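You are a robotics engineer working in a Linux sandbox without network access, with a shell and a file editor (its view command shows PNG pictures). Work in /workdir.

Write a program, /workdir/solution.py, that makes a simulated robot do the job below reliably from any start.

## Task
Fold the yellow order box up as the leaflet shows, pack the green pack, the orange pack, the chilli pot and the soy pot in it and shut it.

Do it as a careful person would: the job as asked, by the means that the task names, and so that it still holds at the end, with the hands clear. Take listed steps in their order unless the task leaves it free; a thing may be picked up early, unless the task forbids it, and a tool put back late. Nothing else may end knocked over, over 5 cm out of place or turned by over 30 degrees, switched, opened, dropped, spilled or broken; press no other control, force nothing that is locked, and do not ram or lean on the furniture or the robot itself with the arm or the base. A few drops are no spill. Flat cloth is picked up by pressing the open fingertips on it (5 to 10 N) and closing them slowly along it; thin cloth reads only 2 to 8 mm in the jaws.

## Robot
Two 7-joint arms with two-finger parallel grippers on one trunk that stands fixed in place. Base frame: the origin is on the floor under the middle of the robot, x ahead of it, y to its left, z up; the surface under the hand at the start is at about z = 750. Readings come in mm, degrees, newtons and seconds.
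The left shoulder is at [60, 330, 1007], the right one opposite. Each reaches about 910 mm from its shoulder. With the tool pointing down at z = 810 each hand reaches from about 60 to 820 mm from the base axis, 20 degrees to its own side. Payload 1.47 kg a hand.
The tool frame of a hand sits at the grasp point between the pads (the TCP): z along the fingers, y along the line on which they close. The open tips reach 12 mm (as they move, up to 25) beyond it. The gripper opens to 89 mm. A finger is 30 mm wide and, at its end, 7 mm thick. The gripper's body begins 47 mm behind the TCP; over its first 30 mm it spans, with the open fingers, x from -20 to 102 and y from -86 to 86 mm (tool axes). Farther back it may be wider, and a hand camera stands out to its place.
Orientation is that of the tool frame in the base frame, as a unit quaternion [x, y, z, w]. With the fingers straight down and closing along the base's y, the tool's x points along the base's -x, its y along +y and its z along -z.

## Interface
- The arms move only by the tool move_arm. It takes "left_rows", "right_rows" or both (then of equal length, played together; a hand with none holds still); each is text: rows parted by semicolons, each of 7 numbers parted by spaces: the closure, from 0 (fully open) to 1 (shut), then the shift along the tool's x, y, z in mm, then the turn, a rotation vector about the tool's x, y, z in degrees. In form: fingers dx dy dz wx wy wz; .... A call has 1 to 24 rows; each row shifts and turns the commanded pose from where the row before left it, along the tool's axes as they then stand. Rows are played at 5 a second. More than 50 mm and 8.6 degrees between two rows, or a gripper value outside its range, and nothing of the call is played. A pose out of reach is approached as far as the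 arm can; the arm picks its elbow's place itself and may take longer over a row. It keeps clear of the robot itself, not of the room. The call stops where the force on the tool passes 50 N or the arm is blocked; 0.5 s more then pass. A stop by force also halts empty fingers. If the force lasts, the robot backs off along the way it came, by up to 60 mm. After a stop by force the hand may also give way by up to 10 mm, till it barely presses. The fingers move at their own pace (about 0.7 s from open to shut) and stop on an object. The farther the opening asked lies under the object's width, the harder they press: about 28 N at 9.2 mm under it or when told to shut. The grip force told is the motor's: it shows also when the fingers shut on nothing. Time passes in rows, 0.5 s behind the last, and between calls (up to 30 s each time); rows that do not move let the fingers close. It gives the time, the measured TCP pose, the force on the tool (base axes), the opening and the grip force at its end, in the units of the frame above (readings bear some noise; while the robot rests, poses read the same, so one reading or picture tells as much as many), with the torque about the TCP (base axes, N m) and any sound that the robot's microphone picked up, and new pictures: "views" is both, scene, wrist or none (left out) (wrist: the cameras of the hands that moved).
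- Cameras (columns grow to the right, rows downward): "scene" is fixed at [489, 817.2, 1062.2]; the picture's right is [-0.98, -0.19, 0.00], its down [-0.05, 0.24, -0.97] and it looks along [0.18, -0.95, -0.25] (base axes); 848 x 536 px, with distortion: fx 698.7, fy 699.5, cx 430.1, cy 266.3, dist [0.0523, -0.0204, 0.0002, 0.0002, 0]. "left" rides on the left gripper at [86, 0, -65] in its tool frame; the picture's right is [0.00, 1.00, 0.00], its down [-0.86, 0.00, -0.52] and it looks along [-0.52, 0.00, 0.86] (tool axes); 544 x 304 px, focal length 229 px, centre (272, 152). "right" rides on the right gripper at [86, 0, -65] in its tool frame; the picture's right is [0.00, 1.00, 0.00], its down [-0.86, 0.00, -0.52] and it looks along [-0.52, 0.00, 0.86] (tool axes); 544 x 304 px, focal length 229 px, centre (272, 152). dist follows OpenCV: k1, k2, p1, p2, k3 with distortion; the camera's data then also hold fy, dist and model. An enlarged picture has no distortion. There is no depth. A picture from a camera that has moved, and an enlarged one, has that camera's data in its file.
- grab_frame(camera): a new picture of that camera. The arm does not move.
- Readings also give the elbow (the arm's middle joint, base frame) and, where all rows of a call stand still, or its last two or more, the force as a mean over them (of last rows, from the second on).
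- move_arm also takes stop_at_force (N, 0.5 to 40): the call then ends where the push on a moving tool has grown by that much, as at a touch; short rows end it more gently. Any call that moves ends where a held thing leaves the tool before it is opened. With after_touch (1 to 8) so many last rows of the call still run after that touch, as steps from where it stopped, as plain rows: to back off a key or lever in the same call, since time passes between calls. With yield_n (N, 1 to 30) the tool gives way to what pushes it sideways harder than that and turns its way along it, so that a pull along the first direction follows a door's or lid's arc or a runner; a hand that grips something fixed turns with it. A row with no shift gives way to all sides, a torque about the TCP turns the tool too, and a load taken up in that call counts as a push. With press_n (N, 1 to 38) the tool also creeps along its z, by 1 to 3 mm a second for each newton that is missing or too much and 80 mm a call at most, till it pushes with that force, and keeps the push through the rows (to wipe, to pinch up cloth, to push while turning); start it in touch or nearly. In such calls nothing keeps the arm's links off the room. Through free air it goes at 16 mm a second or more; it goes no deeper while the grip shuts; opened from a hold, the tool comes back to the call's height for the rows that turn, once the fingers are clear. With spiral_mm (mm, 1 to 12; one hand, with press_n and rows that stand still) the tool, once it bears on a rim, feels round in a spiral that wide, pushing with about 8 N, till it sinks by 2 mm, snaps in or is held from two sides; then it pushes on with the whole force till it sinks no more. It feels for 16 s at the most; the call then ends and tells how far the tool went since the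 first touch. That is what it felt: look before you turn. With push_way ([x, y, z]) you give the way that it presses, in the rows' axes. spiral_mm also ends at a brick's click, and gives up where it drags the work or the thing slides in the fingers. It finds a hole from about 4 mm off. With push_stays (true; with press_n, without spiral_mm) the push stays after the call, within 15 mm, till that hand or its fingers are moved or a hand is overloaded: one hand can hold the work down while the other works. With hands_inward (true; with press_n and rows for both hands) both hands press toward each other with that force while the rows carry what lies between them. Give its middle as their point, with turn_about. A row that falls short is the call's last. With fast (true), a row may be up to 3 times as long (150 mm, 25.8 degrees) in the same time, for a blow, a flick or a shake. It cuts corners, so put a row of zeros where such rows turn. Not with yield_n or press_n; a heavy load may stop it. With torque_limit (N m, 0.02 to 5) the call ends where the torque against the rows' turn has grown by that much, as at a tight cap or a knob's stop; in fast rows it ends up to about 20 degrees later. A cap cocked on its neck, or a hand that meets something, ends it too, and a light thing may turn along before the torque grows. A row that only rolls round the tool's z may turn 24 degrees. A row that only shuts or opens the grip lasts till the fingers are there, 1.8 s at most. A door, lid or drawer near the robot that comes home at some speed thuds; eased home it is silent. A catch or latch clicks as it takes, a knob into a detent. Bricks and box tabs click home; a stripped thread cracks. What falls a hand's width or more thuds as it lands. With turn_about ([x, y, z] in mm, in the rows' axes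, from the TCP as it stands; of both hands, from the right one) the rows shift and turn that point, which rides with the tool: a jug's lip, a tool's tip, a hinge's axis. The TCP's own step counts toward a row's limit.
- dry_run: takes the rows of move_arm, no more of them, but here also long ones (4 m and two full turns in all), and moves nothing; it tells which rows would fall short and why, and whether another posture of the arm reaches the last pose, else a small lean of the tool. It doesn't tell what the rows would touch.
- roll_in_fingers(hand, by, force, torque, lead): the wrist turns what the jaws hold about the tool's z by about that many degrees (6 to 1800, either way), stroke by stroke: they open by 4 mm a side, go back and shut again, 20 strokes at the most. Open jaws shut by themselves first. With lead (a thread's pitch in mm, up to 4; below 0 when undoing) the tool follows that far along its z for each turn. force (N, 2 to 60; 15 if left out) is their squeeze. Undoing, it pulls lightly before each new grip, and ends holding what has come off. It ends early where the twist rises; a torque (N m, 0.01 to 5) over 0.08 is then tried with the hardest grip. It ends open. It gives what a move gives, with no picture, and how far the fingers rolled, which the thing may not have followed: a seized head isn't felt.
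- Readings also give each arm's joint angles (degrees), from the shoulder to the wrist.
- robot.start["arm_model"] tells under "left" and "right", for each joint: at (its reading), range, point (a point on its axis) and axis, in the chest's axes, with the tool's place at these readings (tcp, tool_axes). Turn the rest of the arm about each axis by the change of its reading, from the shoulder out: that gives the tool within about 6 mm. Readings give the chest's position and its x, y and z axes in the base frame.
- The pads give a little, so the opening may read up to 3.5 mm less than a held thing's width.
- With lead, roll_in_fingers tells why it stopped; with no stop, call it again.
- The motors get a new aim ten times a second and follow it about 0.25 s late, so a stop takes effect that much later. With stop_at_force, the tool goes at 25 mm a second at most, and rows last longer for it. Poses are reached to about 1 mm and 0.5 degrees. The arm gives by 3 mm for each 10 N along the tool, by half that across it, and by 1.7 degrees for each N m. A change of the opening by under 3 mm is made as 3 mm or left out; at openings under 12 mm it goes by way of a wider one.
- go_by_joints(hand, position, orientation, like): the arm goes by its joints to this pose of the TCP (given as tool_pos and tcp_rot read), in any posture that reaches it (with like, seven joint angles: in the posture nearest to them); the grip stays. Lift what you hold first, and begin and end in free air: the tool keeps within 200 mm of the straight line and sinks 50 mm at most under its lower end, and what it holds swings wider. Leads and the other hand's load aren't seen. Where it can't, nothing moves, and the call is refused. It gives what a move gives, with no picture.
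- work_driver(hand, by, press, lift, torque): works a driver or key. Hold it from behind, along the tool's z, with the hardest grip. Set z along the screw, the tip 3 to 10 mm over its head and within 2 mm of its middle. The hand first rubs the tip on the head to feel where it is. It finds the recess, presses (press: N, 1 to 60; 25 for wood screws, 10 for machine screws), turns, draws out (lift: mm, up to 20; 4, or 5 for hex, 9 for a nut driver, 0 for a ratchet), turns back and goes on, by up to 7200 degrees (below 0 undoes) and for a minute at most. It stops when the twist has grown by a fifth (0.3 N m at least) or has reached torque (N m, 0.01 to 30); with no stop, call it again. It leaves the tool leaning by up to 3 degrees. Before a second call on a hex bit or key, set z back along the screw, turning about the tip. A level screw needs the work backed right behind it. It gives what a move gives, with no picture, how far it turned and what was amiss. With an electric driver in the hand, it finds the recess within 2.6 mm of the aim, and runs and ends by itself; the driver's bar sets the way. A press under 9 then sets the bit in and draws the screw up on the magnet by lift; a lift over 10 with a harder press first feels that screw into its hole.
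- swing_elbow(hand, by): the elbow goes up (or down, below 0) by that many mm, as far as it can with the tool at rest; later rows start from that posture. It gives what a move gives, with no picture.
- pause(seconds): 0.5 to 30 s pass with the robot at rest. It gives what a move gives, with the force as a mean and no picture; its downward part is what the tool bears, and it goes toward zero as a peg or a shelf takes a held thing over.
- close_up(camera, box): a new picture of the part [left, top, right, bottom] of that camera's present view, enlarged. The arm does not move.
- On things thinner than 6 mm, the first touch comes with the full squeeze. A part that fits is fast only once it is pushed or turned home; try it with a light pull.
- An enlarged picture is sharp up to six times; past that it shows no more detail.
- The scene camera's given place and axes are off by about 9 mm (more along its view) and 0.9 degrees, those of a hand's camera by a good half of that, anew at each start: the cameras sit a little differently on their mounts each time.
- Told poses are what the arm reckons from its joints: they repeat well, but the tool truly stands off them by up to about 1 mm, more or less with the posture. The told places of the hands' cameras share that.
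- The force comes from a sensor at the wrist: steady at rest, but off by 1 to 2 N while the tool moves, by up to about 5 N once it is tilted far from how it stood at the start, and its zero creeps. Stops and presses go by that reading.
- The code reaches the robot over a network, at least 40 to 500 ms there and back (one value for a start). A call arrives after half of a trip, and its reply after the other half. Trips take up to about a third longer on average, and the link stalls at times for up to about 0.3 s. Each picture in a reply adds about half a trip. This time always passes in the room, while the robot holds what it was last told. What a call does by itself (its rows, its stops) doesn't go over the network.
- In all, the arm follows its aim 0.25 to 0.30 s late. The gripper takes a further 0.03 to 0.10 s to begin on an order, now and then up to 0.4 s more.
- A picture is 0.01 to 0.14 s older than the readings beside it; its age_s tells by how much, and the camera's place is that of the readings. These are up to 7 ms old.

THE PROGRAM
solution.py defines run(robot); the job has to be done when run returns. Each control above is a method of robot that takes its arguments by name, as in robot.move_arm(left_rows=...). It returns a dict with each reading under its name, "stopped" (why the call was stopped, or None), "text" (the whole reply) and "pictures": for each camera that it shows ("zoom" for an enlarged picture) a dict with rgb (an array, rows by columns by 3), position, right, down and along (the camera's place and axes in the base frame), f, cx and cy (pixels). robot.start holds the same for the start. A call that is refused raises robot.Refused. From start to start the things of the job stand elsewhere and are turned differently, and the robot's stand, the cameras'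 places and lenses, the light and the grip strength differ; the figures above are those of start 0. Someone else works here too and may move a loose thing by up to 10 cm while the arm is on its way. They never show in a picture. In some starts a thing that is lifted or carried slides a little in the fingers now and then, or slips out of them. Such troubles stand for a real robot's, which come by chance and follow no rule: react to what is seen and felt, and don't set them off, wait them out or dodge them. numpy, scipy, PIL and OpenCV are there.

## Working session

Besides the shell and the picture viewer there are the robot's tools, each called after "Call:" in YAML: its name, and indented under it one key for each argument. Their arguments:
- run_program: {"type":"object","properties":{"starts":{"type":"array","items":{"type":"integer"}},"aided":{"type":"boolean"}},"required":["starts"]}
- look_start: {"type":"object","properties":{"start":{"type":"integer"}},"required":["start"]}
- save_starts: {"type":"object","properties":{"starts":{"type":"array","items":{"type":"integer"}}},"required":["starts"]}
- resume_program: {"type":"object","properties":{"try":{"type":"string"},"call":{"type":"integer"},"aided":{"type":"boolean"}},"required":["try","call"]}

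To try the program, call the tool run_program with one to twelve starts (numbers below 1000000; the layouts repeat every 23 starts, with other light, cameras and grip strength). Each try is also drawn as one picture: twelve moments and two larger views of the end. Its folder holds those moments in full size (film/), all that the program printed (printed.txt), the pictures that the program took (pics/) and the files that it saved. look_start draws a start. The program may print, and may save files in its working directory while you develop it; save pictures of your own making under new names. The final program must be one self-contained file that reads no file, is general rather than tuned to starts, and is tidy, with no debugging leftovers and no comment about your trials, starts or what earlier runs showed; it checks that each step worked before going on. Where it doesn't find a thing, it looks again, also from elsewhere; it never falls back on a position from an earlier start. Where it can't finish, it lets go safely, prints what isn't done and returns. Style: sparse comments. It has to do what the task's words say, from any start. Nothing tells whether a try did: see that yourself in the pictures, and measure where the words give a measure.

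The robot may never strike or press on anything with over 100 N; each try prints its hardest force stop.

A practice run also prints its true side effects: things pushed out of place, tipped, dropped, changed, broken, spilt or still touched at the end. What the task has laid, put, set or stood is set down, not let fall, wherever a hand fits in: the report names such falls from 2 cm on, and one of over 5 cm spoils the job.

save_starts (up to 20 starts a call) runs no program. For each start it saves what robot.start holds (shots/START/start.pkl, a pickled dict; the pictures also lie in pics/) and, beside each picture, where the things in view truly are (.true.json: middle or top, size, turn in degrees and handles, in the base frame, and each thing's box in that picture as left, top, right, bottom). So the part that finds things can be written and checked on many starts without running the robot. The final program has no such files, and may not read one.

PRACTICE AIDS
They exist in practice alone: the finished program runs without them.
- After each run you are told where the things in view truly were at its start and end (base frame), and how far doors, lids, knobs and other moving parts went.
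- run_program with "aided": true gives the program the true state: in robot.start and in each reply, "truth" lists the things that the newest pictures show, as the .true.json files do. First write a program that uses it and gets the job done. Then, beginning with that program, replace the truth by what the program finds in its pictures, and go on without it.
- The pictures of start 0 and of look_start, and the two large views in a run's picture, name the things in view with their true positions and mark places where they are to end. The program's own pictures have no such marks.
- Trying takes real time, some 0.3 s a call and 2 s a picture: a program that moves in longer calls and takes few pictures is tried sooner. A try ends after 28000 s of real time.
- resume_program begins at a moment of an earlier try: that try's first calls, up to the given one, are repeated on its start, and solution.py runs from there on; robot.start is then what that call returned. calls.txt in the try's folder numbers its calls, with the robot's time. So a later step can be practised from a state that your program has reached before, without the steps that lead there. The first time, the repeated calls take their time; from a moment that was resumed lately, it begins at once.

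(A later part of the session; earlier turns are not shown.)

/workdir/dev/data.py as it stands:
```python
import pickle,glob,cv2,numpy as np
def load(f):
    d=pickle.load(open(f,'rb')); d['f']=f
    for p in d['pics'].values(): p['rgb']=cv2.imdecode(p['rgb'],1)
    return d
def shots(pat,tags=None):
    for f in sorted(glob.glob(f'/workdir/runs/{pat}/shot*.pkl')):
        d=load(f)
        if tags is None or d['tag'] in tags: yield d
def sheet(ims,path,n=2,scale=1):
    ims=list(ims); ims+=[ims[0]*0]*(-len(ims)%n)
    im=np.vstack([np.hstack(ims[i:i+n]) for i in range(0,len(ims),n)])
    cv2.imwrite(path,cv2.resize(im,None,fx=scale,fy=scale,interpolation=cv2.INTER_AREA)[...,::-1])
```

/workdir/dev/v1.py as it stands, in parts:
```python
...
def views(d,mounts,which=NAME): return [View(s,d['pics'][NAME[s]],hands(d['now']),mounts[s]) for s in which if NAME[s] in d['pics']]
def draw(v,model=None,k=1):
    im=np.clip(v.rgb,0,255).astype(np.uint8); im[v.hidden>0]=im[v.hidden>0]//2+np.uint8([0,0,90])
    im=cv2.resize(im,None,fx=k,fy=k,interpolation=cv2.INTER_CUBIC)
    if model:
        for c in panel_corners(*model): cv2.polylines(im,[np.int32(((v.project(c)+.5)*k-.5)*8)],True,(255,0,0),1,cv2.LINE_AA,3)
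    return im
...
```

Call:
run_program:
  starts: [0,7,16,19,21,3]
  aided: true

```text
start 0: the program ran to its end; ended at 1337 s after 566 calls; force stops 0; side effects: none; picture: runs/035_start0/film.png
truly, at the start (base frame, mm): yellow order box middle [614.0, -117.0, 751.0], turned 16.0 degrees; green pack middle [527.0, 298.0, 764.0], turned -103.0 degrees; yellow order box inside top [613.0, -113.0, 752.0], turned 16.0 degrees; orange pack middle [521.0, -351.0, 764.0], turned -71.0 degrees; chilli pot middle [666.0, 297.0, 764.0], turned -119.0 degrees; soy pot middle [667.0, -305.0, 764.0], turned -76.0 degrees; yellow order box left inner wall middle [434.0, -170.0, 751.0], turned to 0.0 degrees (shut 90.0, open 0.0); yellow order box left wall top middle [463.0, -161.0, 751.0], turned to 0.0 degrees (shut 90.0, open 0.0); yellow order box left outer wall middle [493.0, -153.0, 751.0], turned to -0.0 degrees (shut 90.0, open 0.0); yellow order box left front ear middle [522.0, -233.0, 751.0], turned to -0.0 degrees (shut 90.0, open 0.0); yellow order box left back ear middle [474.0, -69.0, 751.0], turned to 0.0 degrees (shut 90.0, open 0.0); yellow order box front wall middle [639.0, -200.0, 751.0], turned to 0.0 degrees (shut 90.0, open 0.0); yellow order box left lid wing middle [458.0, 20.0, 751.0], turned to 0.0 degrees (shut 90.0, open 0.0); yellow order box back wall middle [590.0, -33.0, 751.0], turned to -0.0 degrees (shut 90.0, open 0.0); yellow order box tuck flap middle [542.0, 129.0, 751.0], turned to -0.0 degrees (shut 90.0, open 0.0); yellow order box lid middle [566.0, 49.0, 751.0], turned to 0.0 degrees (shut 90.0, open 0.0)
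truly, at the end (base frame, mm): yellow order box middle [478.0, -12.0, 751.0], turned -91.0 degrees; green pack middle [484.0, 45.0, 766.0], turned 88.0 degrees; yellow order box inside top [482.0, -12.0, 752.0], turned -91.0 degrees; orange pack middle [480.0, -67.0, 766.0], turned 89.0 degrees; chilli pot middle [666.0, 297.0, 764.0], turned -119.0 degrees; soy pot middle [670.0, -332.0, 764.0], turned -77.0 degrees; yellow order box right lid wing middle [538.0, -124.0, 867.0], turned to -0.5 degrees (shut 90.0, open 0.0); yellow order box left lid wing middle [544.0, 98.0, 867.0], turned to 0.0 degrees (shut 90.0, open 0.0); yellow order box tuck flap middle [543.0, -13.0, 948.0], turned to 0.5 degrees (shut 90.0, open 0.0); yellow order box left wall top middle [481.0, 85.0, 808.0], turned to 95.3 degrees (shut 90.0, open 0.0); yellow order box right wall top middle [476.0, -108.0, 808.0], turned to 96.1 degrees (shut 90.0, open 0.0); yellow order box left outer wall middle [481.0, 87.0, 780.0], turned to 89.5 degrees (shut 90.0, open 0.0); yellow order box lid middle [541.0, -13.0, 865.0], turned to 1.0 degrees (shut 90.0, open 0.0); yellow order box right outer wall middle [476.0, -110.0, 780.0], turned to 89.6 degrees (shut 90.0, open 0.0); yellow order box left back ear middle [515.0, 84.0, 779.0], turned to 89.5 degrees (shut 90.0, open 0.0); yellow order box right back ear middle [554.0, -127.0, 777.0], turned to -46.3 degrees (shut 90.0, open 0.0)
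truly, parts that move: yellow order box left inner wall turns from 90 (shut) to 0 (open) degrees: 0 at the start, 0 to 102.7 on the way, 84.1 at the end; yellow order box left wall top turns from 90 (shut) to 0 (open) degrees: 0 at the start, 0 to 103.5 on the way, 95.3 at the end; yellow order box left outer wall turns from 90 (shut) to 0 (open) degrees: -0 at the start, -0.4 to 90.4 on the way, 89.5 at the end; yellow order box left front ear turns from 90 (shut) to 0 (open) degrees: -0 at the start, -0.1 to 162.2 on the way, 89.5 at the end; yellow order box left back ear turns from 90 (shut) to 0 (open) degrees: 0 at the start, -80 to 154.3 on the way, 89.5 at the end; yellow order box front wall turns from 90 (shut) to 0 (open) degrees: 0 at the start, 0 to 135.5 on the way, 89.5 at the end; yellow order box left lid wing turns from 90 (shut) to 0 (open) degrees: 0 at the start, 0 to 0 on the way, 0 at the end; yellow order box back wall turns from 90 (shut) to 0 (open) degrees: -0 at the start, -0 to 167.3 on the way, 87.5 at the end
Interrupted: the chilli pot could not be gripped
Interrupted: the chilli pot could not be gripped
Interrupted: the chilli pot could not be gripped
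Interrupted: the chilli pot could not be gripped
Interrupted: the chilli pot could not be gripped
Stopped: the chilli pot did not come to lie in its place. Not done: packing; folding the lid's flaps; shutting the lid; .

start 7: the program ran to its end; ended at 24 s after 13 calls; force stops 0; side effects: none; picture: runs/035_start7/film.png
truly, at the start (base frame, mm): yellow order box middle [404.0, 35.0, 751.0], turned -91.0 degrees; green pack middle [376.0, 365.0, 764.0], turned -74.0 degrees; yellow order box inside top [408.0, 35.0, 752.0], turned -91.0 degrees; orange pack middle [400.0, -248.0, 764.0], turned -84.0 degrees; chilli pot middle [490.0, 389.0, 764.0], turned -97.0 degrees; soy pot middle [499.0, -221.0, 764.0], turned -116.0 degrees; yellow order box right inner wall middle [401.0, -153.0, 751.0], turned to 0.0 degrees (shut 90.0, open 0.0); yellow order box right wall top middle [401.0, -123.0, 751.0], turned to 0.0 degrees (shut 90.0, open 0.0); yellow order box right outer wall middle [402.0, -92.0, 751.0], turned to -0.0 degrees (shut 90.0, open 0.0); yellow order box right back ear middle [487.0, -88.0, 751.0], turned to 0.0 degrees (shut 90.0, open 0.0); yellow order box right front ear middle [316.0, -85.0, 751.0], turned to -0.0 degrees (shut 90.0, open 0.0); yellow order box right lid wing middle [577.0, -79.0, 751.0], turned to 0.0 degrees (shut 90.0, open 0.0); yellow order box back wall middle [491.0, 33.0, 751.0], turned to -0.0 degrees (shut 90.0, open 0.0); yellow order box left inner wall middle [407.0, 223.0, 751.0], turned to 0.0 degrees (shut 90.0, open 0.0); yellow order box left wall top middle [406.0, 193.0, 751.0], turned to 0.0 degrees (shut 90.0, open 0.0); yellow order box left outer wall middle [406.0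, 162.0, 751.0], turned to -0.0 degrees (shut 90.0, open 0.0)
truly, at the end (base frame, mm): yellow order box middle [404.0, 35.0, 751.0], turned -91.0 degrees; green pack middle [376.0, 365.0, 764.0], turned -74.0 degrees; yellow order box inside top [408.0, 35.0, 752.0], turned -91.0 degrees; orange pack middle [400.0, -248.0, 764.0], turned -84.0 degrees; chilli pot middle [490.0, 389.0, 764.0], turned -97.0 degrees; soy pot middle [499.0, -221.0, 764.0], turned -116.0 degrees; yellow order box right inner wall middle [401.0, -153.0, 751.0], turned to 0.0 degrees (shut 90.0, open 0.0); yellow order box left inner wall middle [407.0, 223.0, 751.0], turned to 0.0 degrees (shut 90.0, open 0.0); yellow order box right wall top middle [401.0, -123.0, 751.0], turned to 0.0 degrees (shut 90.0, open 0.0); yellow order box left wall top middle [406.0, 193.0, 751.0], turned to 0.0 degrees (shut 90.0, open 0.0); yellow order box left outer wall middle [406.0, 162.0, 751.0], turned to -0.0 degrees (shut 90.0, open 0.0); yellow order box right outer wall middle [402.0, -92.0, 751.0], turned to -0.0 degrees (shut 90.0, open 0.0); yellow order box left front ear middle [320.0, 158.0, 751.0], turned to -0.0 degrees (shut 90.0, open 0.0); yellow order box right front ear middle [316.0, -85.0, 751.0], turned to -0.0 degrees (shut 90.0, open 0.0); yellow order box right back ear middle [487.0, -88.0, 751.0], turned to 0.0 degrees (shut 90.0, open 0.0); yellow order box left back ear middle [491.0, 155.0, 751.0], turned to 0.0 degrees (shut 90.0, open 0.0)
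truly, parts that move: yellow order box right inner wall turns from 90 (shut) to 0 (open) degrees: 0 at the start, 0 to 0 on the way, 0 at the end; yellow order box right wall top turns from 90 (shut) to 0 (open) degrees: 0 at the start, 0 to 0 on the way, 0 at the end; yellow order box right outer wall turns from 90 (shut) to 0 (open) degrees: -0 at the start, -0 to -0 on the way, -0 at the end; yellow order box right back ear turns from 90 (shut) to 0 (open) degrees: 0 at the start, 0 to 0 on the way, 0 at the end; yellow order box right front ear turns from 90 (shut) to 0 (open) degrees: -0 at the start, -0 to -0 on the way, -0 at the end; yellow order box right lid wing turns from 90 (shut) to 0 (open) degrees: 0 at the start, 0 to 0 on the way, 0 at the end; yellow order box back wall turns from 90 (shut) to 0 (open) degrees: -0 at the start, -0 to -0 on the way, -0 at the end; yellow order box left inner wall turns from 90 (shut) to 0 (open) degrees: 0 at the start, 0 to 0 on the way, 0 at the end
Stopped: the box was not recognised. Not done: finding the blank and the things to pack; laying the blank at the table's edge; raising the front and back walls; turning the ears in; rolling the side walls in; packing; folding the lid's flaps; shutting the lid; .

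start 16: the program ran to its end; ended at 834 s after 335 calls; force stops 0; side effects: none; picture: runs/035_start16/film.png
truly, at the start (base frame, mm): yellow order box middle [590.0, -25.0, 751.0], turned -124.0 degrees; green pack middle [600.0, 264.0, 764.0], turned -64.0 degrees; yellow order box inside top [594.0, -27.0, 752.0], turned -124.0 degrees; orange pack middle [606.0, -394.0, 764.0], turned -101.0 degrees; chilli pot middle [692.0, 256.0, 764.0], turned -91.0 degrees; soy pot middle [705.0, -406.0, 764.0], turned -98.0 degrees; yellow order box right front ear middle [451.0, -77.0, 751.0], turned to -0.0 degrees (shut 90.0, open 0.0); yellow order box right inner wall middle [485.0, -180.0, 751.0], turned to 0.0 degrees (shut 90.0, open 0.0); yellow order box right wall top middle [502.0, -155.0, 751.0], turned to 0.0 degrees (shut 90.0, open 0.0); yellow order box right outer wall middle [519.0, -130.0, 751.0], turned to -0.0 degrees (shut 90.0, open 0.0); yellow order box right back ear middle [593.0, -173.0, 751.0], turned to 0.0 degrees (shut 90.0, open 0.0); yellow order box front wall middle [519.0, 24.0, 751.0], turned to 0.0 degrees (shut 90.0, open 0.0)
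truly, at the end (base frame, mm): yellow order box middle [533.0, -19.0, 751.0], turned -90.0 degrees; green pack middle [536.0, 37.0, 766.0], turned 89.0 degrees; yellow order box inside top [537.0, -19.0, 752.0], turned -90.0 degrees; orange pack middle [537.0, -75.0, 766.0], turned 91.0 degrees; chilli pot middle [692.0, 291.0, 764.0], turned -90.0 degrees; soy pot middle [705.0, -406.0, 764.0], turned -98.0 degrees; yellow order box right lid wing middle [593.0, -130.0, 867.0], turned to -0.1 degrees (shut 90.0, open 0.0); yellow order box tuck flap middle [593.0, -19.0, 948.0], turned to 0.4 degrees (shut 90.0, open 0.0); yellow order box right wall top middle [533.0, -115.0, 808.0], turned to 90.6 degrees (shut 90.0, open 0.0); yellow order box left lid wing middle [594.0, 93.0, 867.0], turned to 0.0 degrees (shut 90.0, open 0.0); yellow order box right outer wall middle [533.0, -117.0, 780.0], turned to 89.5 degrees (shut 90.0, open 0.0); yellow order box lid middle [593.0, -19.0, 865.0], turned to 0.8 degrees (shut 90.0, open 0.0); yellow order box right back ear middle [610.0, -133.0, 778.0], turned to -44.4 degrees (shut 90.0, open 0.0); yellow order box right inner wall middle [533.0, -112.0, 780.0], turned to 89.9 degrees (shut 90.0, open 0.0); yellow order box left wall top middle [534.0, 78.0, 808.0], turned to 89.7 degrees (shut 90.0, open 0.0); yellow order box back wall middle [592.0, -19.0, 780.0], turned to 88.9 degrees (shut 90.0, open 0.0)
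truly, parts that move: yellow order box right front ear turns from 90 (shut) to 0 (open) degrees: -0 at the start, -0 to 158.9 on the way, 89.5 at the end; yellow order box right inner wall turns from 90 (shut) to 0 (open) degrees: 0 at the start, -0.2 to 91 on the way, 89.9 at the end; yellow order box right wall top turns from 90 (shut) to 0 (open) degrees: 0 at the start, -0.3 to 104.3 on the way, 90.6 at the end; yellow order box right outer wall turns from 90 (shut) to 0 (open) degrees: -0 at the start, -0 to 90.4 on the way, 89.5 at the end; yellow order box right back ear turns from 90 (shut) to 0 (open) degrees: 0 at the start, -81.4 to 0.1 on the way, -44.4 at the end; yellow order box front wall turns from 90 (shut) to 0 (open) degrees: 0 at the start, 0 to 133.2 on the way, 89.4 at the end; yellow order box left front ear turns from 90 (shut) to 0 (open) degrees: -0 at the start, -0 to 157.4 on the way, 89.5 at the end; yellow order box left wall top turns from 90 (shut) to 0 (open) degrees: 0 at the start, 0 to 103.6 on the way, 89.7 at the end
Interrupted: the chilli pot could not be gripped
Stopped: the left arm fell short by 15 mm. Not done: packing; folding the lid's flaps; shutting the lid; .

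start 19: the program ran to its end; ended at 1224 s after 524 calls; force stops 1, the hardest at 50 N; side effects: none; picture: runs/035_start19/film.png
truly, at the start (base frame, mm): yellow order box middle [620.0, -182.0, 751.0], turned -89.0 degrees; green pack middle [575.0, 209.0, 764.0], turned -76.0 degrees; yellow order box inside top [624.0, -182.0, 752.0], turned -89.0 degrees; orange pack middle [612.0, -455.0, 764.0], turned -99.0 degrees; chilli pot middle [718.0, 188.0, 764.0], turned -61.0 degrees; soy pot middle [729.0, -454.0, 764.0], turned -87.0 degrees; yellow order box right front ear middle [537.0, -306.0, 751.0], turned to -0.0 degrees (shut 90.0, open 0.0); yellow order box right inner wall middle [624.0, -370.0, 751.0], turned to 0.0 degrees (shut 90.0, open 0.0); yellow order box right wall top middle [624.0, -340.0, 751.0], turned to 0.0 degrees (shut 90.0, open 0.0); yellow order box right outer wall middle [623.0, -309.0, 751.0], turned to -0.0 degrees (shut 90.0, open 0.0); yellow order box front wall middle [533.0, -184.0, 751.0], turned to 0.0 degrees (shut 90.0, open 0.0); yellow order box right back ear middle [708.0, -302.0, 751.0], turned to 0.0 degrees (shut 90.0, open 0.0); yellow order box back wall middle [707.0, -180.0, 751.0], turned to -0.0 degrees (shut 90.0, open 0.0); yellow order box left front ear middle [532.0, -63.0, 751.0], turned to -0.0 degrees (shut 90.0, open 0.0); yellow order box right lid wing middle [797.0, -289.0, 751.0], turned to 0.0 degrees (shut 90.0, open 0.0); yellow order box left outer wall middle [617.0, -55.0, 751.0], turned to -0.0 degrees (shut 90.0, open 0.0)
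truly, at the end (base frame, mm): yellow order box middle [532.0, -1.0, 751.0], turned -100.0 degrees; green pack middle [546.0, 53.0, 766.0], turned 80.0 degrees; yellow order box inside top [536.0, -2.0, 752.0], turned -100.0 degrees; orange pack middle [524.0, -57.0, 766.0], turned 79.0 degrees; chilli pot middle [670.0, 314.0, 764.0], turned -58.0 degrees; soy pot middle [729.0, -454.0, 764.0], turned -87.0 degrees; yellow order box right lid wing middle [571.0, -121.0, 867.0], turned to 0.0 degrees (shut 90.0, open 0.0); yellow order box left lid wing middle [610.0, 98.0, 867.0], turned to 0.0 degrees (shut 90.0, open 0.0); yellow order box tuck flap middle [590.0, -12.0, 948.0], turned to 0.4 degrees (shut 90.0, open 0.0); yellow order box left wall top middle [549.0, 94.0, 808.0], turned to 89.4 degrees (shut 90.0, open 0.0); yellow order box right wall top middle [515.0, -96.0, 808.0], turned to 93.1 degrees (shut 90.0, open 0.0); yellow order box lid middle [590.0, -12.0, 865.0], turned to 0.8 degrees (shut 90.0, open 0.0); yellow order box left outer wall middle [549.0, 96.0, 780.0], turned to 89.5 degrees (shut 90.0, open 0.0); yellow order box right back ear middle [547.0, -101.0, 778.0], turned to 89.5 degrees (shut 90.0, open 0.0); yellow order box left inner wall middle [548.0, 91.0, 780.0], turned to 89.9 degrees (shut 90.0, open 0.0); yellow order box right outer wall middle [514.0, -98.0, 780.0], turned to 89.6 degrees (shut 90.0, open 0.0)
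truly, parts that move: yellow order box right front ear turns from 90 (shut) to 0 (open) degrees: -0 at the start, -0 to 165 on the way, 89.5 at the end; yellow order box right inner wall turns from 90 (shut) to 0 (open) degrees: 0 at the start, -0.4 to 104.1 on the way, 87.3 at the end; yellow order box right wall top turns from 90 (shut) to 0 (open) degrees: 0 at the start, -0.3 to 101.9 on the way, 93.1 at the end; yellow order box right outer wall turns from 90 (shut) to 0 (open) degrees: -0 at the start, -0 to 90.4 on the way, 89.6 at the end; yellow order box front wall turns from 90 (shut) to 0 (open) degrees: 0 at the start, 0 to 134.8 on the way, 90.1 at the end; yellow order box right back ear turns from 90 (shut) to 0 (open) degrees: 0 at the start, -80.5 to 152.6 on the way, 89.5 at the end; yellow order box back wall turns from 90 (shut) to 0 (open) degrees: -0 at the start, -0 to 167.1 on the way, 89.1 at the end; yellow order box left front ear turns from 90 (shut) to 0 (open) degrees: -0 at the start, -0 to 159.2 on the way, 89.5 at the end
Interrupted: the right hand was stopped: stopped in row 21 (right hand): the force on the tool passed its limit at 50 N (the readings are from after the stop); the commanded pose is now the measured one
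Interrupted: the chilli pot could not be gripped
Interrupted: the chilli pot could not be gripped
Interrupted: the chilli pot could not be gripped
Interrupted: the chilli pot could not be gripped
Interrupted: the chilli pot could not be gripped
Stopped: the chilli pot did not come to lie in its place. Not done: packing; folding the lid's flaps; shutting the lid; .

start 21: the program ran to its end; ended at 110 s after 44 calls; force stops 0; side effects: none; picture: runs/035_start21/film.png
truly, at the start (base frame, mm): yellow order box middle [439.0, 115.0, 751.0], turned -92.0 degrees; green pack middle [419.0, 393.0, 764.0], turned -101.0 degrees; yellow order box inside top [443.0, 115.0, 752.0], turned -92.0 degrees; orange pack middle [437.0, -202.0, 764.0], turned -70.0 degrees; chilli pot middle [557.0, 396.0, 764.0], turned -79.0 degrees; soy pot middle [549.0, -250.0, 764.0], turned -69.0 degrees; yellow order box right inner wall middle [432.0, -73.0, 751.0], turned to 0.0 degrees (shut 90.0, open 0.0); yellow order box right wall top middle [433.0, -43.0, 751.0], turned to 0.0 degrees (shut 90.0, open 0.0); yellow order box right outer wall middle [434.0, -12.0, 751.0], turned to -0.0 degrees (shut 90.0, open 0.0); yellow order box right back ear middle [520.0, -9.0, 751.0], turned to 0.0 degrees (shut 90.0, open 0.0); yellow order box right front ear middle [349.0, -4.0, 751.0], turned to -0.0 degrees (shut 90.0, open 0.0); yellow order box right lid wing middle [610.0, -2.0, 751.0], turned to 0.0 degrees (shut 90.0, open 0.0); yellow order box back wall middle [526.0, 112.0, 751.0], turned to -0.0 degrees (shut 90.0, open 0.0); yellow order box front wall middle [352.0, 118.0, 751.0], turned to 0.0 degrees (shut 90.0, open 0.0); yellow order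 box lid middle [611.0, 110.0, 751.0], turned to -0.0 degrees (shut 90.0, open 0.0); yellow order box tuck flap middle [694.0, 107.0, 751.0], turned to -0.0 degrees (shut 90.0, open 0.0)
truly, at the end (base frame, mm): yellow order box middle [439.0, 116.0, 751.0], turned -92.0 degrees; green pack middle [419.0, 393.0, 764.0], turned -101.0 degrees; yellow order box inside top [443.0, 115.0, 752.0], turned -92.0 degrees; orange pack middle [437.0, -202.0, 764.0], turned -70.0 degrees; chilli pot middle [557.0, 396.0, 764.0], turned -79.0 degrees; soy pot middle [549.0, -250.0, 764.0], turned -69.0 degrees; yellow order box right inner wall middle [433.0, -72.0, 751.0], turned to -0.0 degrees (shut 90.0, open 0.0); yellow order box right wall top middle [434.0, -42.0, 751.0], turned to -0.0 degrees (shut 90.0, open 0.0); yellow order box right front ear middle [349.0, -3.0, 751.0], turned to 0.0 degrees (shut 90.0, open 0.0); yellow order box right outer wall middle [435.0, -11.0, 751.0], turned to 0.0 degrees (shut 90.0, open 0.0); yellow order box right back ear middle [520.0, -9.0, 751.0], turned to 0.0 degrees (shut 90.0, open 0.0); yellow order box front wall middle [352.0, 118.0, 751.0], turned to 0.0 degrees (shut 90.0, open 0.0); yellow order box right lid wing middle [610.0, -1.0, 751.0], turned to 0.0 degrees (shut 90.0, open 0.0); yellow order box back wall middle [526.0, 113.0, 751.0], turned to -0.0 degrees (shut 90.0, open 0.0); yellow order box lid middle [612.0, 110.0, 751.0], turned to 0.0 degrees (shut 90.0, open 0.0); yellow order box left front ear middle [357.0, 240.0, 751.0], turned to 0.0 degrees (shut 90.0, open 0.0)
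truly, parts that move: yellow order box right inner wall turns from 90 (shut) to 0 (open) degrees: 0 at the start, 0 to 0 on the way, -0 at the end; yellow order box right wall top turns from 90 (shut) to 0 (open) degrees: 0 at the start, 0 to 0 on the way, -0 at the end; yellow order box right outer wall turns from 90 (shut) to 0 (open) degrees: -0 at the start, -0 to -0 on the way, 0 at the end; yellow order box right back ear turns from 90 (shut) to 0 (open) degrees: 0 at the start, 0 to 0 on the way, 0 at the end; yellow order box right front ear turns from 90 (shut) to 0 (open) degrees: -0 at the start, -0 to -0 on the way, 0 at the end; yellow order box right lid wing turns from 90 (shut) to 0 (open) degrees: 0 at the start, 0 to 0 on the way, 0 at the end; yellow order box back wall turns from 90 (shut) to 0 (open) degrees: -0 at the start, -0 to -0 on the way, -0 at the end; yellow order box front wall turns from 90 (shut) to 0 (open) degrees: 0 at the start, 0 to 0 on the way, 0 at the end
Stopped: the hands were stopped: stopped in row 1 (right hand): the arm was blocked (hand on the other arm); the commanded pose is now the measured one. Not done: laying the blank at the table's edge; raising the front and back walls; turning the ears in; rolling the side walls in; packing; folding the lid's flaps; shutting the lid; .

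start 3: the program ran to its end; ended at 1167 s after 565 calls; force stops 1, the hardest at 50 N; side effects: none; picture: runs/035_start3/film.png
truly, at the start (base frame, mm): yellow order box middle [479.0, 8.0, 751.0], turned -119.0 degrees; green pack middle [441.0, 305.0, 764.0], turned -61.0 degrees; yellow order box inside top [483.0, 6.0, 752.0], turned -119.0 degrees; orange pack middle [426.0, -329.0, 764.0], turned -90.0 degrees; chilli pot middle [536.0, 291.0, 764.0], turned -81.0 degrees; soy pot middle [560.0, -303.0, 764.0], turned -79.0 degrees; yellow order box right wall top middle [402.0, -130.0, 751.0], turned to 0.0 degrees (shut 90.0, open 0.0); yellow order box right inner wall middle [387.0, -156.0, 751.0], turned to 0.0 degrees (shut 90.0, open 0.0); yellow order box right outer wall middle [417.0, -103.0, 751.0], turned to -0.0 degrees (shut 90.0, open 0.0); yellow order box right back ear middle [494.0, -140.0, 751.0], turned to 0.0 degrees (shut 90.0, open 0.0); yellow order box left front ear middle [464.0, 156.0, 751.0], turned to -0.0 degrees (shut 90.0, open 0.0); yellow order box front wall middle [403.0, 50.0, 751.0], turned to 0.0 degrees (shut 90.0, open 0.0); yellow order box left outer wall middle [541.0, 119.0, 751.0], turned to -0.0 degrees (shut 90.0, open 0.0); yellow order box right front ear middle [345.0, -56.0, 751.0], turned to -0.0 degrees (shut 90.0, open 0.0); yellow order box right lid wing middle [577.0, -175.0, 751.0], turned to 0.0 degrees (shut 90.0, open 0.0); yellow order box left wall top middle [556.0, 146.0, 751.0], turned to 0.0 degrees (shut 90.0, open 0.0)
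truly, at the end (base frame, mm): yellow order box middle [474.0, -4.0, 751.0], turned -87.0 degrees; green pack middle [475.0, 53.0, 766.0], turned 93.0 degrees; yellow order box inside top [478.0, -4.0, 752.0], turned -87.0 degrees; orange pack middle [482.0, -59.0, 766.0], turned 93.0 degrees; chilli pot middle [536.0, 337.0, 764.0], turned -82.0 degrees; soy pot middle [560.0, -359.0, 764.0], turned -79.0 degrees; yellow order box left lid wing middle [527.0, 110.0, 867.0], turned to 0.5 degrees (shut 90.0, open 0.0); yellow order box right lid wing middle [540.0, -112.0, 867.0], turned to 0.9 degrees (shut 90.0, open 0.0); yellow order box tuck flap middle [534.0, -1.0, 948.0], turned to 0.5 degrees (shut 90.0, open 0.0); yellow order box right wall top middle [480.0, -100.0, 808.0], turned to 87.6 degrees (shut 90.0, open 0.0); yellow order box left wall top middle [469.0, 92.0, 808.0], turned to 91.8 degrees (shut 90.0, open 0.0); yellow order box lid middle [534.0, -1.0, 865.0], turned to 0.6 degrees (shut 90.0, open 0.0); yellow order box right outer wall middle [480.0, -103.0, 780.0], turned to 89.5 degrees (shut 90.0, open 0.0); yellow order box left back ear middle [502.0, 94.0, 778.0], turned to 89.5 degrees (shut 90.0, open 0.0); yellow order box left outer wall middle [468.0, 94.0, 780.0], turned to 89.6 degrees (shut 90.0, open 0.0); yellow order box right inner wall middle [479.0, -97.0, 780.0], turned to 91.7 degrees (shut 90.0, open 0.0)
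truly, parts that move: yellow order box right wall top turns from 90 (shut) to 0 (open) degrees: 0 at the start, -0.3 to 88.9 on the way, 87.6 at the end; yellow order box right inner wall turns from 90 (shut) to 0 (open) degrees: 0 at the start, -0.4 to 112.1 on the way, 91.7 at the end; yellow order box right outer wall turns from 90 (shut) to 0 (open) degrees: -0 at the start, -0.1 to 90.4 on the way, 89.5 at the end; yellow order box right back ear turns from 90 (shut) to 0 (open) degrees: 0 at the start, -55.7 to 150.7 on the way, 89.5 at the end; yellow order box left front ear turns from 90 (shut) to 0 (open) degrees: -0 at the start, -0.1 to 162 on the way, 89.5 at the end; yellow order box front wall turns from 90 (shut) to 0 (open) degrees: 0 at the start, 0 to 135.3 on the way, 89.1 at the end; yellow order box left outer wall turns from 90 (shut) to 0 (open) degrees: -0 at the start, -0 to 90.4 on the way, 89.6 at the end; yellow order box right front ear turns from 90 (shut) to 0 (open) degrees: -0 at the start, -0.1 to 164.4 on the way, 89.5 at the end
Interrupted: the left hand was stopped: stopped in row 8 (left hand): the force on the tool passed its limit at 50 N (the readings are from after the stop); the commanded pose is now the measured one
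Interrupted: the chilli pot could not be gripped
Interrupted: the chilli pot could not be gripped
Interrupted: the chilli pot could not be gripped
Interrupted: the chilli pot could not be gripped
Interrupted: the chilli pot could not be gripped
Stopped: the chilli pot did not come to lie in its place. Not done: packing; folding the lid's flaps; shutting the lid; .
```

```bash
cd /workdir; cat > L <<'E'
#!/bin/bash
# ./L RUN_START [from to]  compact log
cd /workdir; grep -v 'left the tool' runs/*$1/log.txt | awk -v a=${2:-0} -v b=${3:-9999} '{n=($1+0>0)?$1:$2+0} n>=a&&n<=b || /^##|^FAIL/' | sed 's/ Ry / /; s/: *|/ |/' | cut -c1-${W:-170}
E
chmod +x L; ./L 035_start7; ./L 035_start21; ./L 035_start0 0 330 | grep -v ' press [0-9]'
```

```text
## finding the blank and the things to pack
12 SURVEY q 0.40 at [403.  39.] -91  | box [4 1 0] 0 | J 1,0,71,94 2,1,70,105 -369 z 1282 1290 t 22
FAILED Failed('the box was not recognised') 
13 end | box [-2  5  0] 1 | J 1,0,71,94 2,1,70,105 -358 z 1282 1290 t 22
## finding the blank and the things to pack
5 SURVEY q 0.71 at [440. 126.] -92  | box [11  0  0] 0 | J 5,1,68,81 10,0,68,102 -315 z 1303 1303 t 12
9 felt [439.4 126.4 751.5] [-0.4 -0.3  1. ] | box [10 -1  0] 0 | J 5,1,68,81 19,-17,47,40 -312 z 1304 1202 t 23
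23 CALIBRATED q 0.96 [[0.6, -1.1, -1.5, -5.3, -2.2, -0.9], [-1.4, -8.0, -1.5, 0.4, 4.0, -3.5]] | box [0 0 1] -0 | J 7,1,68,80 1,0,68,102 -321 z 1286 1202 t 48
23 spot green pack 0.86 at [417. 394.] e [-2.  1.] 1 tilt 0 z 764
23 spot orange pack 0.85 at [ 436. -204.] e [-1. -2.] 0 tilt 0 z 764
23 spot chilli pot 0.81 at [558. 398.] e [0. 2.]  tilt 0 z 764
23 spot soy pot 0.74 at [ 549. -252.] e [ 0. -2.]  tilt 0 z 764
## laying the blank at the table's edge
33 felt [279.9 150.3 740.2] [-1.  -0.4 -0.4] | box [0 0 1] -0 | J 41,16,22,27 -13,-4,68,-101 -365 z 1210 1301 t 88
38 felt [ 279.7 -125.7  742.1] [-0.7  0.   0. ] | box [0 0 1] -0 | J 27,-21,36,79 -13,-4,68,-101 -365 z 1243 1301 t 100
40 edge [295.4 150.  749.5] -90.0 | box [0 0 1] -0 | J 27,-21,36,80 -13,-4,68,-101 -365 z 1243 1301 t 101
NOTE 41 left hand out of reach, approached as far as the arm can: row 6 (row 6: the arm would meet the other arm; short by 12.0 mm and 0.0 degrees)
STOP 42 stopped in row 1 (right hand): the arm was blocked (hand on the other 
NOTE 42 left hand out of reach, approached as far as the arm can: row 1 (row 1: the arm would meet the other arm; short by 14.0 mm and 0.0 degrees)
FAILED Failed('the hands were stopped: stopped in row 1 (right hand): the arm was blocked (hand on the other arm); the commanded pose is now the measured one') 
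43 end | box [0 0 1] -0 | J -72,19,66,51 -61,-28,76,-60 -451 z 1246 1267 t 106
STOP 44 stopped in row 9 (left hand): the arm was blocked (hand on the other a
## finding the blank and the things to pack
12 SURVEY q 0.66 at [ 613. -114.] 16  | box [ 0 -3  0] -0 | J -1,0,68,105 -4,0,68,86 -356 z 1242 1265 t 24
16 felt [ 614.7 -114.4  751.7] [ 0.3 -0.1  1. ] | box [ 1 -3  0] -0 | J -1,0,68,105 8,-7,45,6 -330 z 1299 1206 t 35
29 CALIBRATED q 0.97 [[4.1, 0.0, -7.1, -3.5, -2.4, 4.2], [-1.8, -0.5, -1.1, 2.0, -1.8, -1.4]] | box [-1  0  0] -0 | J -3,0,71,97 8,0,69,81 -325 z 1282 1206 t 60
29 spot green pack 0.40 at [486. 232.] e [-41. -66.] 73 tilt 0 z 764
29 spot orange pack 0.86 at [ 521. -352.] e [-0. -1.] 1 tilt 0 z 764
29 spot chilli pot 0.72 at [668. 299.] e [2. 2.]  tilt 0 z 764
29 spot soy pot 0.78 at [ 668. -306.] e [ 2. -1.]  tilt 0 z 764
33 spot green pack 0.41 at [487. 232.] e [-40. -66.] 75 tilt 0 z 764
36 spot green pack 0.79 at [525. 300.] e [-2.  2.] -3 tilt 0 z 764
## laying the blank at the table's edge
44 felt [380.6 151.1 740.3] [-1.   0.   0.2] | box [-1  0  0] -0 | J 16,-4,24,32 6,-2,73,-53 -326 z 1250 1271 t 126
49 felt [381.2 -75.8 741. ] [-0.8  0.  -0.4] | box [-1  0  0] -0 | J 21,-17,36,63 7,-2,73,-53 -325 z 1241 1271 t 138
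51 edge [396.1 150.  749.7] -89.8 | box [-1  0  0] -0 | J 22,-17,36,64 6,-2,73,-53 -325 z 1241 1271 t 139
57 spot green pack 0.85 at [526. 299.] e [-1.  1.] 1 tilt 0 z 764
61 gripped 50.1 18.1 | box [-1  0  0] -0 | J -6,3,34,-10 -2,0,69,80 -325 z 1244 1271 t 162
66 spot orange pack 0.80 at [ 520. -351.] e [-1. -0.] -1 tilt 0 z 764
70 gripped 50.4 17.9 | box [-1  0  0] -0 | J -8,2,42,-16 -5,3,34,-23 -331 z 1272 1273 t 181
74 spot soy pot 0.68 at [ 666. -304.] e [-1.  0.]  tilt 0 z 764
78 gripped 39.2 2.7 | box [-1  0  0] -0 | J -8,2,42,-16 -5,3,49,-2 -337 z 1285 1203 t 196
84 spot green pack 0.37 at [509. 275.] e [-16. -79.] 90 tilt 0 z 764
84 spot orange pack 0.86 at [ 520. -387.] e [-2. -0.] 0 tilt 0 z 764
84 spot chilli pot 0.72 at [668. 299.] e [2. 2.]  tilt 0 z 764
84 spot soy pot 0.78 at [ 671. -332.] e [ 1. -0.]  tilt 0 z 764
87 spot green pack 0.80 at [524. 357.] e [-1.  3.] -2 tilt 0 z 764
92 SURVEY q 0.97 at [ 616. -116.] 16  | box [-1  0  0] -0 | J -3,0,71,97 -6,0,69,80 -327 z 1250 1204 t 235
98 dragged | box [-69 102   0] -3 rF[ 2 -3  6] | J -3,0,71,97 6,-5,38,19 -319 z 1281 1203 t 253
103 SURVEY q 0.95 at [520. -37.] 13  | box [-1 -1  0] -0 | J -3,0,71,97 -7,1,69,79 -318 z 1281 1235 t 263
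110 dragged | box [-37  30   0] -95 rF[3 0 8] | J -3,0,71,97 -13,8,29,108 -318 z 1281 1143 t 281
116 SURVEY q 0.97 at [474. -17.] -83  | box [ 1 -1  0] 1 | J -5,0,69,93 -2,0,69,85 -317 z 1281 1266 t 289
122 dragged | box [-2  4  0] -3 rF[1 1 6] | J -5,0,70,93 3,-2,30,-64 -317 z 1293 1265 t 306
127 SURVEY q 0.98 at [477. -15.] -87  | box [ 0 -1  0] 1 | J -5,0,68,94 5,0,68,89 -321 z 1293 1267 t 316
133 dragged | box [-1 -1  0] 1 rF[1 1 8] | J -5,0,68,94 5,-3,30,-64 -321 z 1302 1266 t 333
138 SURVEY q 0.98 at [475. -15.] -87  | box [ 0 -1  0] -0 | J -5,0,68,94 7,1,68,88 -319 z 1302 1266 t 343
144 dragged | box [-1  6  0] -2 rF[ 1 -1  8] | J -5,0,68,94 4,-2,31,-65 -319 z 1302 1268 t 359
149 SURVEY q 0.97 at [482. -14.] -89  | box [ 1 -1  0] 0 | J -5,0,68,94 6,0,68,89 -320 z 1302 1268 t 369
## raising the front and back walls
158 lifted: front=4 back=62 | box [-1 32 52] 0 tilt 62 rF[ 1 -3 13] | J 23,-64,26,4 12,-10,44,34 -320 z 1274 1211 t 396
169 SURVEY q 0.95 at [483. -13.] -89 back 22/23: front=1 back=23 | box [ 1 -1  0] 0 | J -5,0,68,93 6,0,68,89 -320 z 1287 1211 t 420
178 front pushed: front=135 | box [0 2 0] -1 lF[2 0 3] rF[ 1 -1 14] | J 22,-95,29,37 11,-8,36,35 -320 z 1274 1245 t 446
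182 SURVEY q 0.95 at [486. -13.] -90 front 70/71 back 23/23: front=71 | box [-1 -1  0] -0 rF[ 1 -1 14] | J -3,0,68,93 11,-9,36,35 -264 z 1282 1245 t 458
191 under lid | box [-1 -2  0] -0 rF[ 0 -4 18] | J 27,69,40,-54 2,41,33,64 -313 z 1124 1245 t 479
194 130: lid=2 back=128 | box [-1 -2  0] -0 lF[0 1 2] rF[ 0 -5 18] | J 18,13,70,19 2,41,33,64 -308 z 1124 1275 t 487
217 SURVEY q 0.96 at [482. -12.] -89 front 55/71 back 103/104 lid 0/0 Lbe -42/-43 Rbe -43/-44: Lbe=-43 lid=0 back=104 Rbe=-44 | box [ 1 -1  0] 0 | J 13,0,68,92 5,0,68,89 
## turning the ears in
224 ear pushed: front=55 Lbe=154 back=85 | box [-3  2  0] 2 rF[ 3 -4 14] | J 27,113,18,-16 12,22,24,99 -321 z 1213 1265 t 540
228 ear pushed: Lfe=162 front=60 Lbe=81 | box [-3  3  0] 1 lF[1 1 1] rF[ 2 -3 14] | J 28,73,31,25 12,22,24,99 -273 z 1263 1265 t 551
239 ear pushed: Lfe=85 front=58 lid=-2 Rbe=-47 | box [ 1 -2  0] -3 lF[-2 -2 16] | J 27,5,22,116 25,106,21,-11 -352 z 1257 1205 t 579
243 ear pushed: front=62 Rfe=155 | box [ 0 -2  0] -3 lF[-2 -2 16] | J 27,5,22,116 25,69,35,22 -323 z 1257 1266 t 590
252 SURVEY q 0.89 at [479. -12.] -92 front 62/60 back 82/85 lid 0/-1 Lfe 83/85 Rfe 78/81 Lbe 89/80 Rbe 80/-47: front=60 Rfe=81 | box [ 0 -1  0] 1 | J 6,0,68,92 7,0,68,89 
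253 ears [86, 80, 80, 102] | box [ 0 -1  0] 1 | J 6,0,68,92 7,0,68,89 -319 z 1301 1303 t 607
## rolling the side walls in
260 gripped: front=57 lid=1 back=92 | box [1 0 0] -0 | J -111,16,-47,62 8,38,80,-20 -371 z 1155 1205 t 628
264 under: front=43 | box [-1 -2 43] -0 tilt 16 | J -103,10,-42,64 10,62,49,-53 -371 z 1150 1210 t 636
267 up: front=57 Rfe=88 Router=87 Rtop=6 Rinner=5 | box [0 0 0] 1 | J -111,17,-47,62 25,-26,16,51 -350 z 1150 1278 t 642
271 150: front=90 Rfe=90 Router=90 Rtop=104 Rinner=53 | box [1 0 0] -0 lF[0 0 2] rF[1 1 3] | J -111,33,10,76 25,-66,17,91 -308 z 1154 1286 t 652
276 pressed 11: Rtop=74 Rinner=102 | box [1 0 0] -0 lF[2 1 0] rF[ 2 -2 16] | J -111,33,10,76 21,-114,27,138 -301 z 1244 1276 t 658
SOUND 277 click, click
279 latched 2 after 1: Rtop=95 Rinner=85 | box [1 0 0] -0 | J -111,33,10,76 23,-63,16,88 -301 z 1245 1276 t 667
286 under: Louter=2 back=89 | box [ 2  0 64] -0 tilt 1 lF[-2  1  1] rF[4 0 0] | J -110,0,28,-10 27,-34,20,62 -303 z 1190 1287 t 683
289 up: Lfe=89 Ltop=5 Louter=88 Linner=5 | box [-1  0  0] -0 | J -108,-1,14,32 23,-64,16,88 -303 z 1190 1286 t 689
292 150: Ltop=103 Louter=90 Linner=54 Lbe=90 | box [-1  0  0] -0 lF[1 1 2] | J -53,5,4,36 23,-64,16,88 -302 z 1271 1286 t 697
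297 pressed 11: Ltop=74 Linner=103 | box [-1  1  0] -0 lF[ 0 -3 19] | J -53,9,-20,44 23,-64,16,88 -302 z 1220 1286 t 704
SOUND 298 click, click
300 latched 2 after 1: Ltop=95 Linner=84 | box [-1  0  0] -0 | J -54,4,4,35 23,-64,16,88 -303 z 1220 1286 t 713
306 SURVEY q 0.81 at [480. -12.] -91 lid -2/1 tuck 3/0 Louter 89/90 Router 88/90 | box [ 0 -2  0] 0 | J 0,0,68,92 6,0,68,89 -331 z 1273 1286 t 728
## packing
309 spot green pack 0.83 at [524. 355.] e [-1.  1.] 0 tilt 0 z 764
313 gripped 50.1 17.9 | box [ 0 -2  0] 0 | J -9,0,57,-14 6,0,68,89 -320 z 1244 1303 t 743
316 carried True | box [ 0 -2  0] 0 | J 8,-26,26,-122 6,0,68,89 -320 z 1246 1303 t 753
324 SURVEY q 0.85 at [480. -11.] -92  | box [ 0 -2  0] 1 | J 10,0,67,92 6,0,68,89 -320 z 1265 1302 t 772
324 spot green pack 0.81 at [485.  28.] e [ 2. -1.] 0 tilt 0 z 766
327 spot orange pack 0.81 at [ 520. -387.] e [-2.  0.] -2 tilt 0 z 764
FAILED Failed('the chilli pot did not come to lie in its place') 
```

```bash
cd /workdir; ./L 035_start0 195 215; ./L 035_start0 340 375;  for s in 16 19 3; do echo == $s; W=150 ./L 035_start$s | grep -E 'press [0-9]|ear pushed|SURVEY.*Rbe|ears |STOP|NOTE|INTERR|FAILED' | sed 's/ | J.*//' | awk '/press [0-9]/{p=$0;next} p{print p;p=""} {print}' | head -22; done
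```

```text
## finding the blank and the things to pack
## laying the blank at the table's edge
## raising the front and back walls
196 press 0 [-39.3  25.8  37.9]: back=138 | box [-1 -2  0] -0 lF[0 2 1] rF[ 0 -4 18] | J 18,13,68,18 2,41,33,64 -308 z 1195 1275 t 488
198 press 9 [-39.1  18.3  24.8]: Lbe=-20 back=152 Rbe=-20 | box [-1 -2  0] -0 lF[-2  1 23] rF[ 0 -4 17] | J 18,14,66,17 2,41,33,64 -308 z 1198 1275 t 491
200 press 16 [-38.4  18.8  19.2]: Lbe=-38 back=157 Rbe=-38 | box [-1 -2  0] -0 lF[-3 -2 28] rF[ 1 -4 17] | J 18,13,65,17 2,41,32,64 -308 z 1197 1275 t 493
202 press 18 [-37.8  18.2  17. ]: Lbe=-58 lid=-3 back=162 Rbe=-58 | box [-1 -2  0] -0 lF[-4 -4 29] rF[ 1 -4 17] | J 18,13,64,17 2,41,32,64 -308 z 1197 1275 t 494
204 press 20 [-38.   17.3  14.3]: Lbe=-77 lid=-5 back=166 Rbe=-77 | box [-1 -2  0] -0 lF[-2 -3 28] rF[ 0 -4 17] | J 18,13,63,17 2,41,32,64 -308 z 1197 1275 t 496
206 press 22 [-38.   17.2  14. ]: Lbe=-80 Rbe=-80 | box [-1 -2  0] -0 lF[-4 -4 33] rF[ 0 -3 17] | J 18,13,63,17 2,41,32,64 -308 z 1196 1275 t 498
208 press 24 [-38.   17.3  13.8] | box [-1 -2  0] -0 lF[-4 -6 35] rF[ 1 -3 16] | J 18,13,63,17 2,41,32,64 -308 z 1196 1275 t 499
## turning the ears in
## rolling the side walls in
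## packing
FAILED Failed('the chilli pot did not come to lie in its place') 
## finding the blank and the things to pack
## laying the blank at the table's edge
## raising the front and back walls
## turning the ears in
## rolling the side walls in
## packing
340 gripped 50.7 18.0 | box [ 0 -2  0] 1 | J 10,0,67,92 -7,-5,51,-18 -337 z 1301 1248 t 806
343 carried True | box [ 0 -2  0] 1 | J 10,0,67,92 13,-29,25,-119 -337 z 1301 1272 t 816
351 SURVEY q 0.83 at [480. -11.] -91  | box [ 0 -2  0] 0 | J 10,0,67,92 0,0,68,90 -324 z 1301 1270 t 836
351 spot orange pack 0.83 at [481. -56.] e [ 1. -2.] -1 tilt 0 z 766
360 spot chilli pot 0.00 at [314. -55.] e [-352. -352.]  tilt 0 z 764
362 spot chilli pot 0.83 at [666. 298.] e [0. 0.]  tilt 0 z 764
364 spot chilli pot 0.00 at [312. -56.] e [-354. -354.]  tilt 0 z 764
366 spot chilli pot 0.83 at [667. 298.] e [1. 0.]  tilt 0 z 764
368 spot chilli pot 0.00 at [313. -56.] e [-353. -354.]  tilt 0 z 764
370 spot chilli pot 0.83 at [666. 298.] e [0. 0.]  tilt 0 z 764
372 spot chilli pot 0.00 at [312. -56.] e [-354. -354.]  tilt 0 z 764
374 spot chilli pot 0.83 at [666. 298.] e [0. 0.]  tilt 0 z 764
FAILED Failed('the chilli pot did not come to lie in its place') 
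== 16
163 press 24 [-39.4  17.1  14.1] | box [ 0 -2  0] 0 lF[-5 -6 30] rF[ 1 -3 16]
171 SURVEY q 0.97 at [534. -19.] -91 front 54/70 back 103/104 lid 0/0 Lbe -43/-43 Rbe -44/-44: Rbe=-44 lid=0 back=104 Lbe=-43 | box [0 0 0] 1
## turning the ears in
178 ear pushed: front=54 back=84 Lbe=160 | box [-2  0  0] 3 rF[ 2 -3 13]
182 ear pushed: Lfe=157 front=60 Lbe=85 | box [-1  2  0] 3 rF[ 3 -2 12]
193 ear pushed: Lfe=84 back=86 | box [ 1 -2  0] 1 lF[-2 -4 14]
197 ear pushed: Rfe=158 | box [ 1 -1  0] 1 lF[-2 -3 13]
206 SURVEY q 0.87 at [533. -19.] -90 front 59/59 back 83/86 lid 2/0 Lfe 81/84 Rfe 79/84 Lbe 84/85 Rbe 84/-45: Rfe=84 | box [0 0 0] -0
207 ears [84, 84, 86, 88] | box [0 0 0] -0
329 INTERRUPTED the chilli pot could not be gripped | box [ 1 -1  0] -0
NOTE 330 left hand out of reach, approached as far as the arm can: row 8 (row 8: the arm is stretched; short by 6.0 mm and 0.0 degrees)
FAILED Failed('the left arm fell short by 15 mm') 
== 19
169 press 24 [-38.7  17.3  14.5] | box [-2 -3  1] -0 lF[-6 -7 34] rF[ 1 -5 18]
177 SURVEY q 0.94 at [534. -18.] -90 front 54/70 back 102/103 lid 0/0 Lbe -41/-42 Rbe -42/-42: Rbe=-42 back=103 Lbe=-42 lid=0 | box [-1 -1  1] -0
## turning the ears in
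184 ear pushed: front=54 back=84 Lbe=152 | box [-2  1  1] 1 lF[-1 -3  4] rF[ 2 -4 13]
188 ear pushed: front=59 Lfe=159 Lbe=80 | box [-2  1  1] 1 lF[ 0 -1  3] rF[ 2 -3 13]
STOP 197 stopped in row 21 (right hand): the force on the tool passed its limit
NOTE 197 stopped in row 21 (right hand): the force on the tool passed its limit at 50 N (the readings are from after the stop); the commanded pose is 
198 INTERRUPTED the right hand was stopped: stopped in row 21 (right hand): the force on the tool passed its limit at 50 N (the readings are from afte
205 SURVEY q 0.93 at [530.  -3.] -99 front 58/58 back 90/92 lid 0/-1 Lfe 81/86 Rfe 0/0 Lbe 85/80 Rbe 18/5: Rbe=5 | box [-1 -1  1] 0
206 ears [86, 0, 80, 19] | box [-1 -1  1] 0
213 ear pushed: Rbe=152 back=83 | box [-1  0  1] -1 lF[ 0 -2 13]
217 ear pushed: Rfe=165 Rbe=79 back=81 | box [-1  1  1] -1 lF[ 0 -2 13]
225 SURVEY q 0.91 at [531.  -2.] -100 front 59/58 back 80/81 lid 0/-1 Lfe 83/86 Rfe 82/86 Lbe 88/80 Rbe 74/79: Rfe=86 | box [-1 -1  1] -0
226 ears [86, 86, 80, 78] | box [-1 -1  1] -0
345 INTERRUPTED the chilli pot could not be gripped | box [ 0 -1  1] 0
389 INTERRUPTED the chilli pot could not be gripped | box [-1 -1  1] 0
430 INTERRUPTED the chilli pot could not be gripped | box [ 0 -1  1] 0
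471 INTERRUPTED the chilli pot could not be gripped | box [ 0 -1  1] 0
512 INTERRUPTED the chilli pot could not be gripped | box [ 0 -1  1] 0
FAILED Failed('the chilli pot did not come to lie in its place') 
== 3
185 press 20 [-37.6  20.5  14.9]: Rbe=-56 Lbe=-56 lid=-2 back=162 | box [ 0 -3  0] -1 lF[-5 -4 36] rF[ 1 -5 24]
194 SURVEY q 0.85 at [378.  -6.] -92 front 58/68 back 91/92 lid 0/1 Lbe -30/-30 Rbe -29/-30: Rbe=-30 Lbe=-30 lid=1 back=92 | box [1 0 0] -0
204 SURVEY q 0.93 at [466.  -7.] -89 front 56/56 back 73/75 lid 1/0 Lbe -14/-16 Rbe -13/-16: Rbe=-16 front=56 Lbe=-16 back=75 | box [ 1 -1  0] -1
## turning the ears in
211 ear pushed: Rbe=-22 Lbe=148 back=81 | box [1 0 0] -1 rF[ 2 -4 14]
STOP 214 stopped in row 8 (left hand): the force on the tool passed its limit a
NOTE 214 stopped in row 8 (left hand): the force on the tool passed its limit at 50 N (the readings are from after the stop); the commanded pose is no
215 INTERRUPTED the left hand was stopped: stopped in row 8 (left hand): the force on the tool passed its limit at 50 N (the readings are from after t
224 ear pushed: Rbe=140 back=85 | box [-1  5  0] 2 lF[-1 -1 12] rF[ 1 -1  0]
228 ear pushed: Rbe=71 back=79 Rfe=164 | box [-1  5  0] 2 lF[-1 -1 12]
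237 SURVEY q 0.96 at [470.  -5.] -87 front 56/55 back 78/79 lid 1/0 Lfe 0/0 Rfe 78/84 Lbe 74/75 Rbe 60/71: Rfe=84 | box [1 0 0] -0
238 ears [0, 84, 76, 70] | box [1 0 0] -0
244 ear pushed: Lfe=162 front=59 | box [0 1 0] -0 rF[ 1 -3 12]
254 ear pushed: Rbe=151 Lfe=83 front=57 back=76 Rfe=86 | box [1 1 0] -0 lF[-2 -3 14] rF[ 1 -1  0]
263 SURVEY q 0.97 at [471.  -5.] -87 front 59/57 back 73/74 lid 0/0 Lfe 80/83 Rfe 79/84 Lbe 73/75 Rbe 72/77: Rbe=77 back=74 Rfe=84 | box [1 0 0] -0 | 
264 ears [82, 84, 76, 74] | box [1 0 0] -0
386 INTERRUPTED the chilli pot could not be gripped | box [ 1 -1  0] -1
430 INTERRUPTED the chilli pot could not be gripped | box [ 1 -1  0] -0
471 INTERRUPTED the chilli pot could not be gripped | box [ 0 -2  0] -1
512 INTERRUPTED the chilli pot could not be gripped | box [ 0 -1  0] -1
553 INTERRUPTED the chilli pot could not be gripped | box [ 0 -1  0] -1
FAILED Failed('the chilli pot did not come to lie in its place') 
```

```bash
cd /workdir/dev; cat > w1.py <<'E'
from v1 import *
def shot(run,n):
    d=load(glob.glob(f'/workdir/runs/*{run}/shot{n:03d}.pkl')[0]); d['V']=views(d,d['mounts']); return d
if __name__=='__main__':
    ims=[]
    for a in sys.argv[1:]:
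        r,n=a.split(':'); ims+=[draw(v) for v in shot(r,int(n))['V']]
    sheet(ims,'/workdir/tmp/a.png',min(3,len(ims)))
E
ls ../runs/035_start0/shot* | xargs -n1 basename | tr '\n' ' ' | cut -c1-600; python3 w1.py 035_start0:360 035_start0:362 035_start0:33 035_start0:252
```

```text
shot006.pkl shot009.pkl shot012.pkl shot021.pkl shot024.pkl shot028.pkl shot033.pkl shot036.pkl shot057.pkl shot066.pkl shot074.pkl shot084.pkl shot087.pkl shot092.pkl shot103.pkl shot116.pkl shot127.pkl shot138.pkl shot149.pkl shot169.pkl shot182.pkl shot217.pkl shot252.pkl shot306.pkl shot309.pkl shot324.pkl shot327.pkl shot334.pkl shot336.pkl shot351.pkl shot360.pkl shot362.pkl shot364.pkl shot366.pkl shot368.pkl shot370.pkl shot372.pkl shot374.pkl shot376.pkl shot378.pkl shot380.pkl shot382.pkl shot384.pkl shot386.pkl shot394.pkl shot398.pkl shot404.pkl shot406.pkl shot408.pkl shot410.pkl 
```

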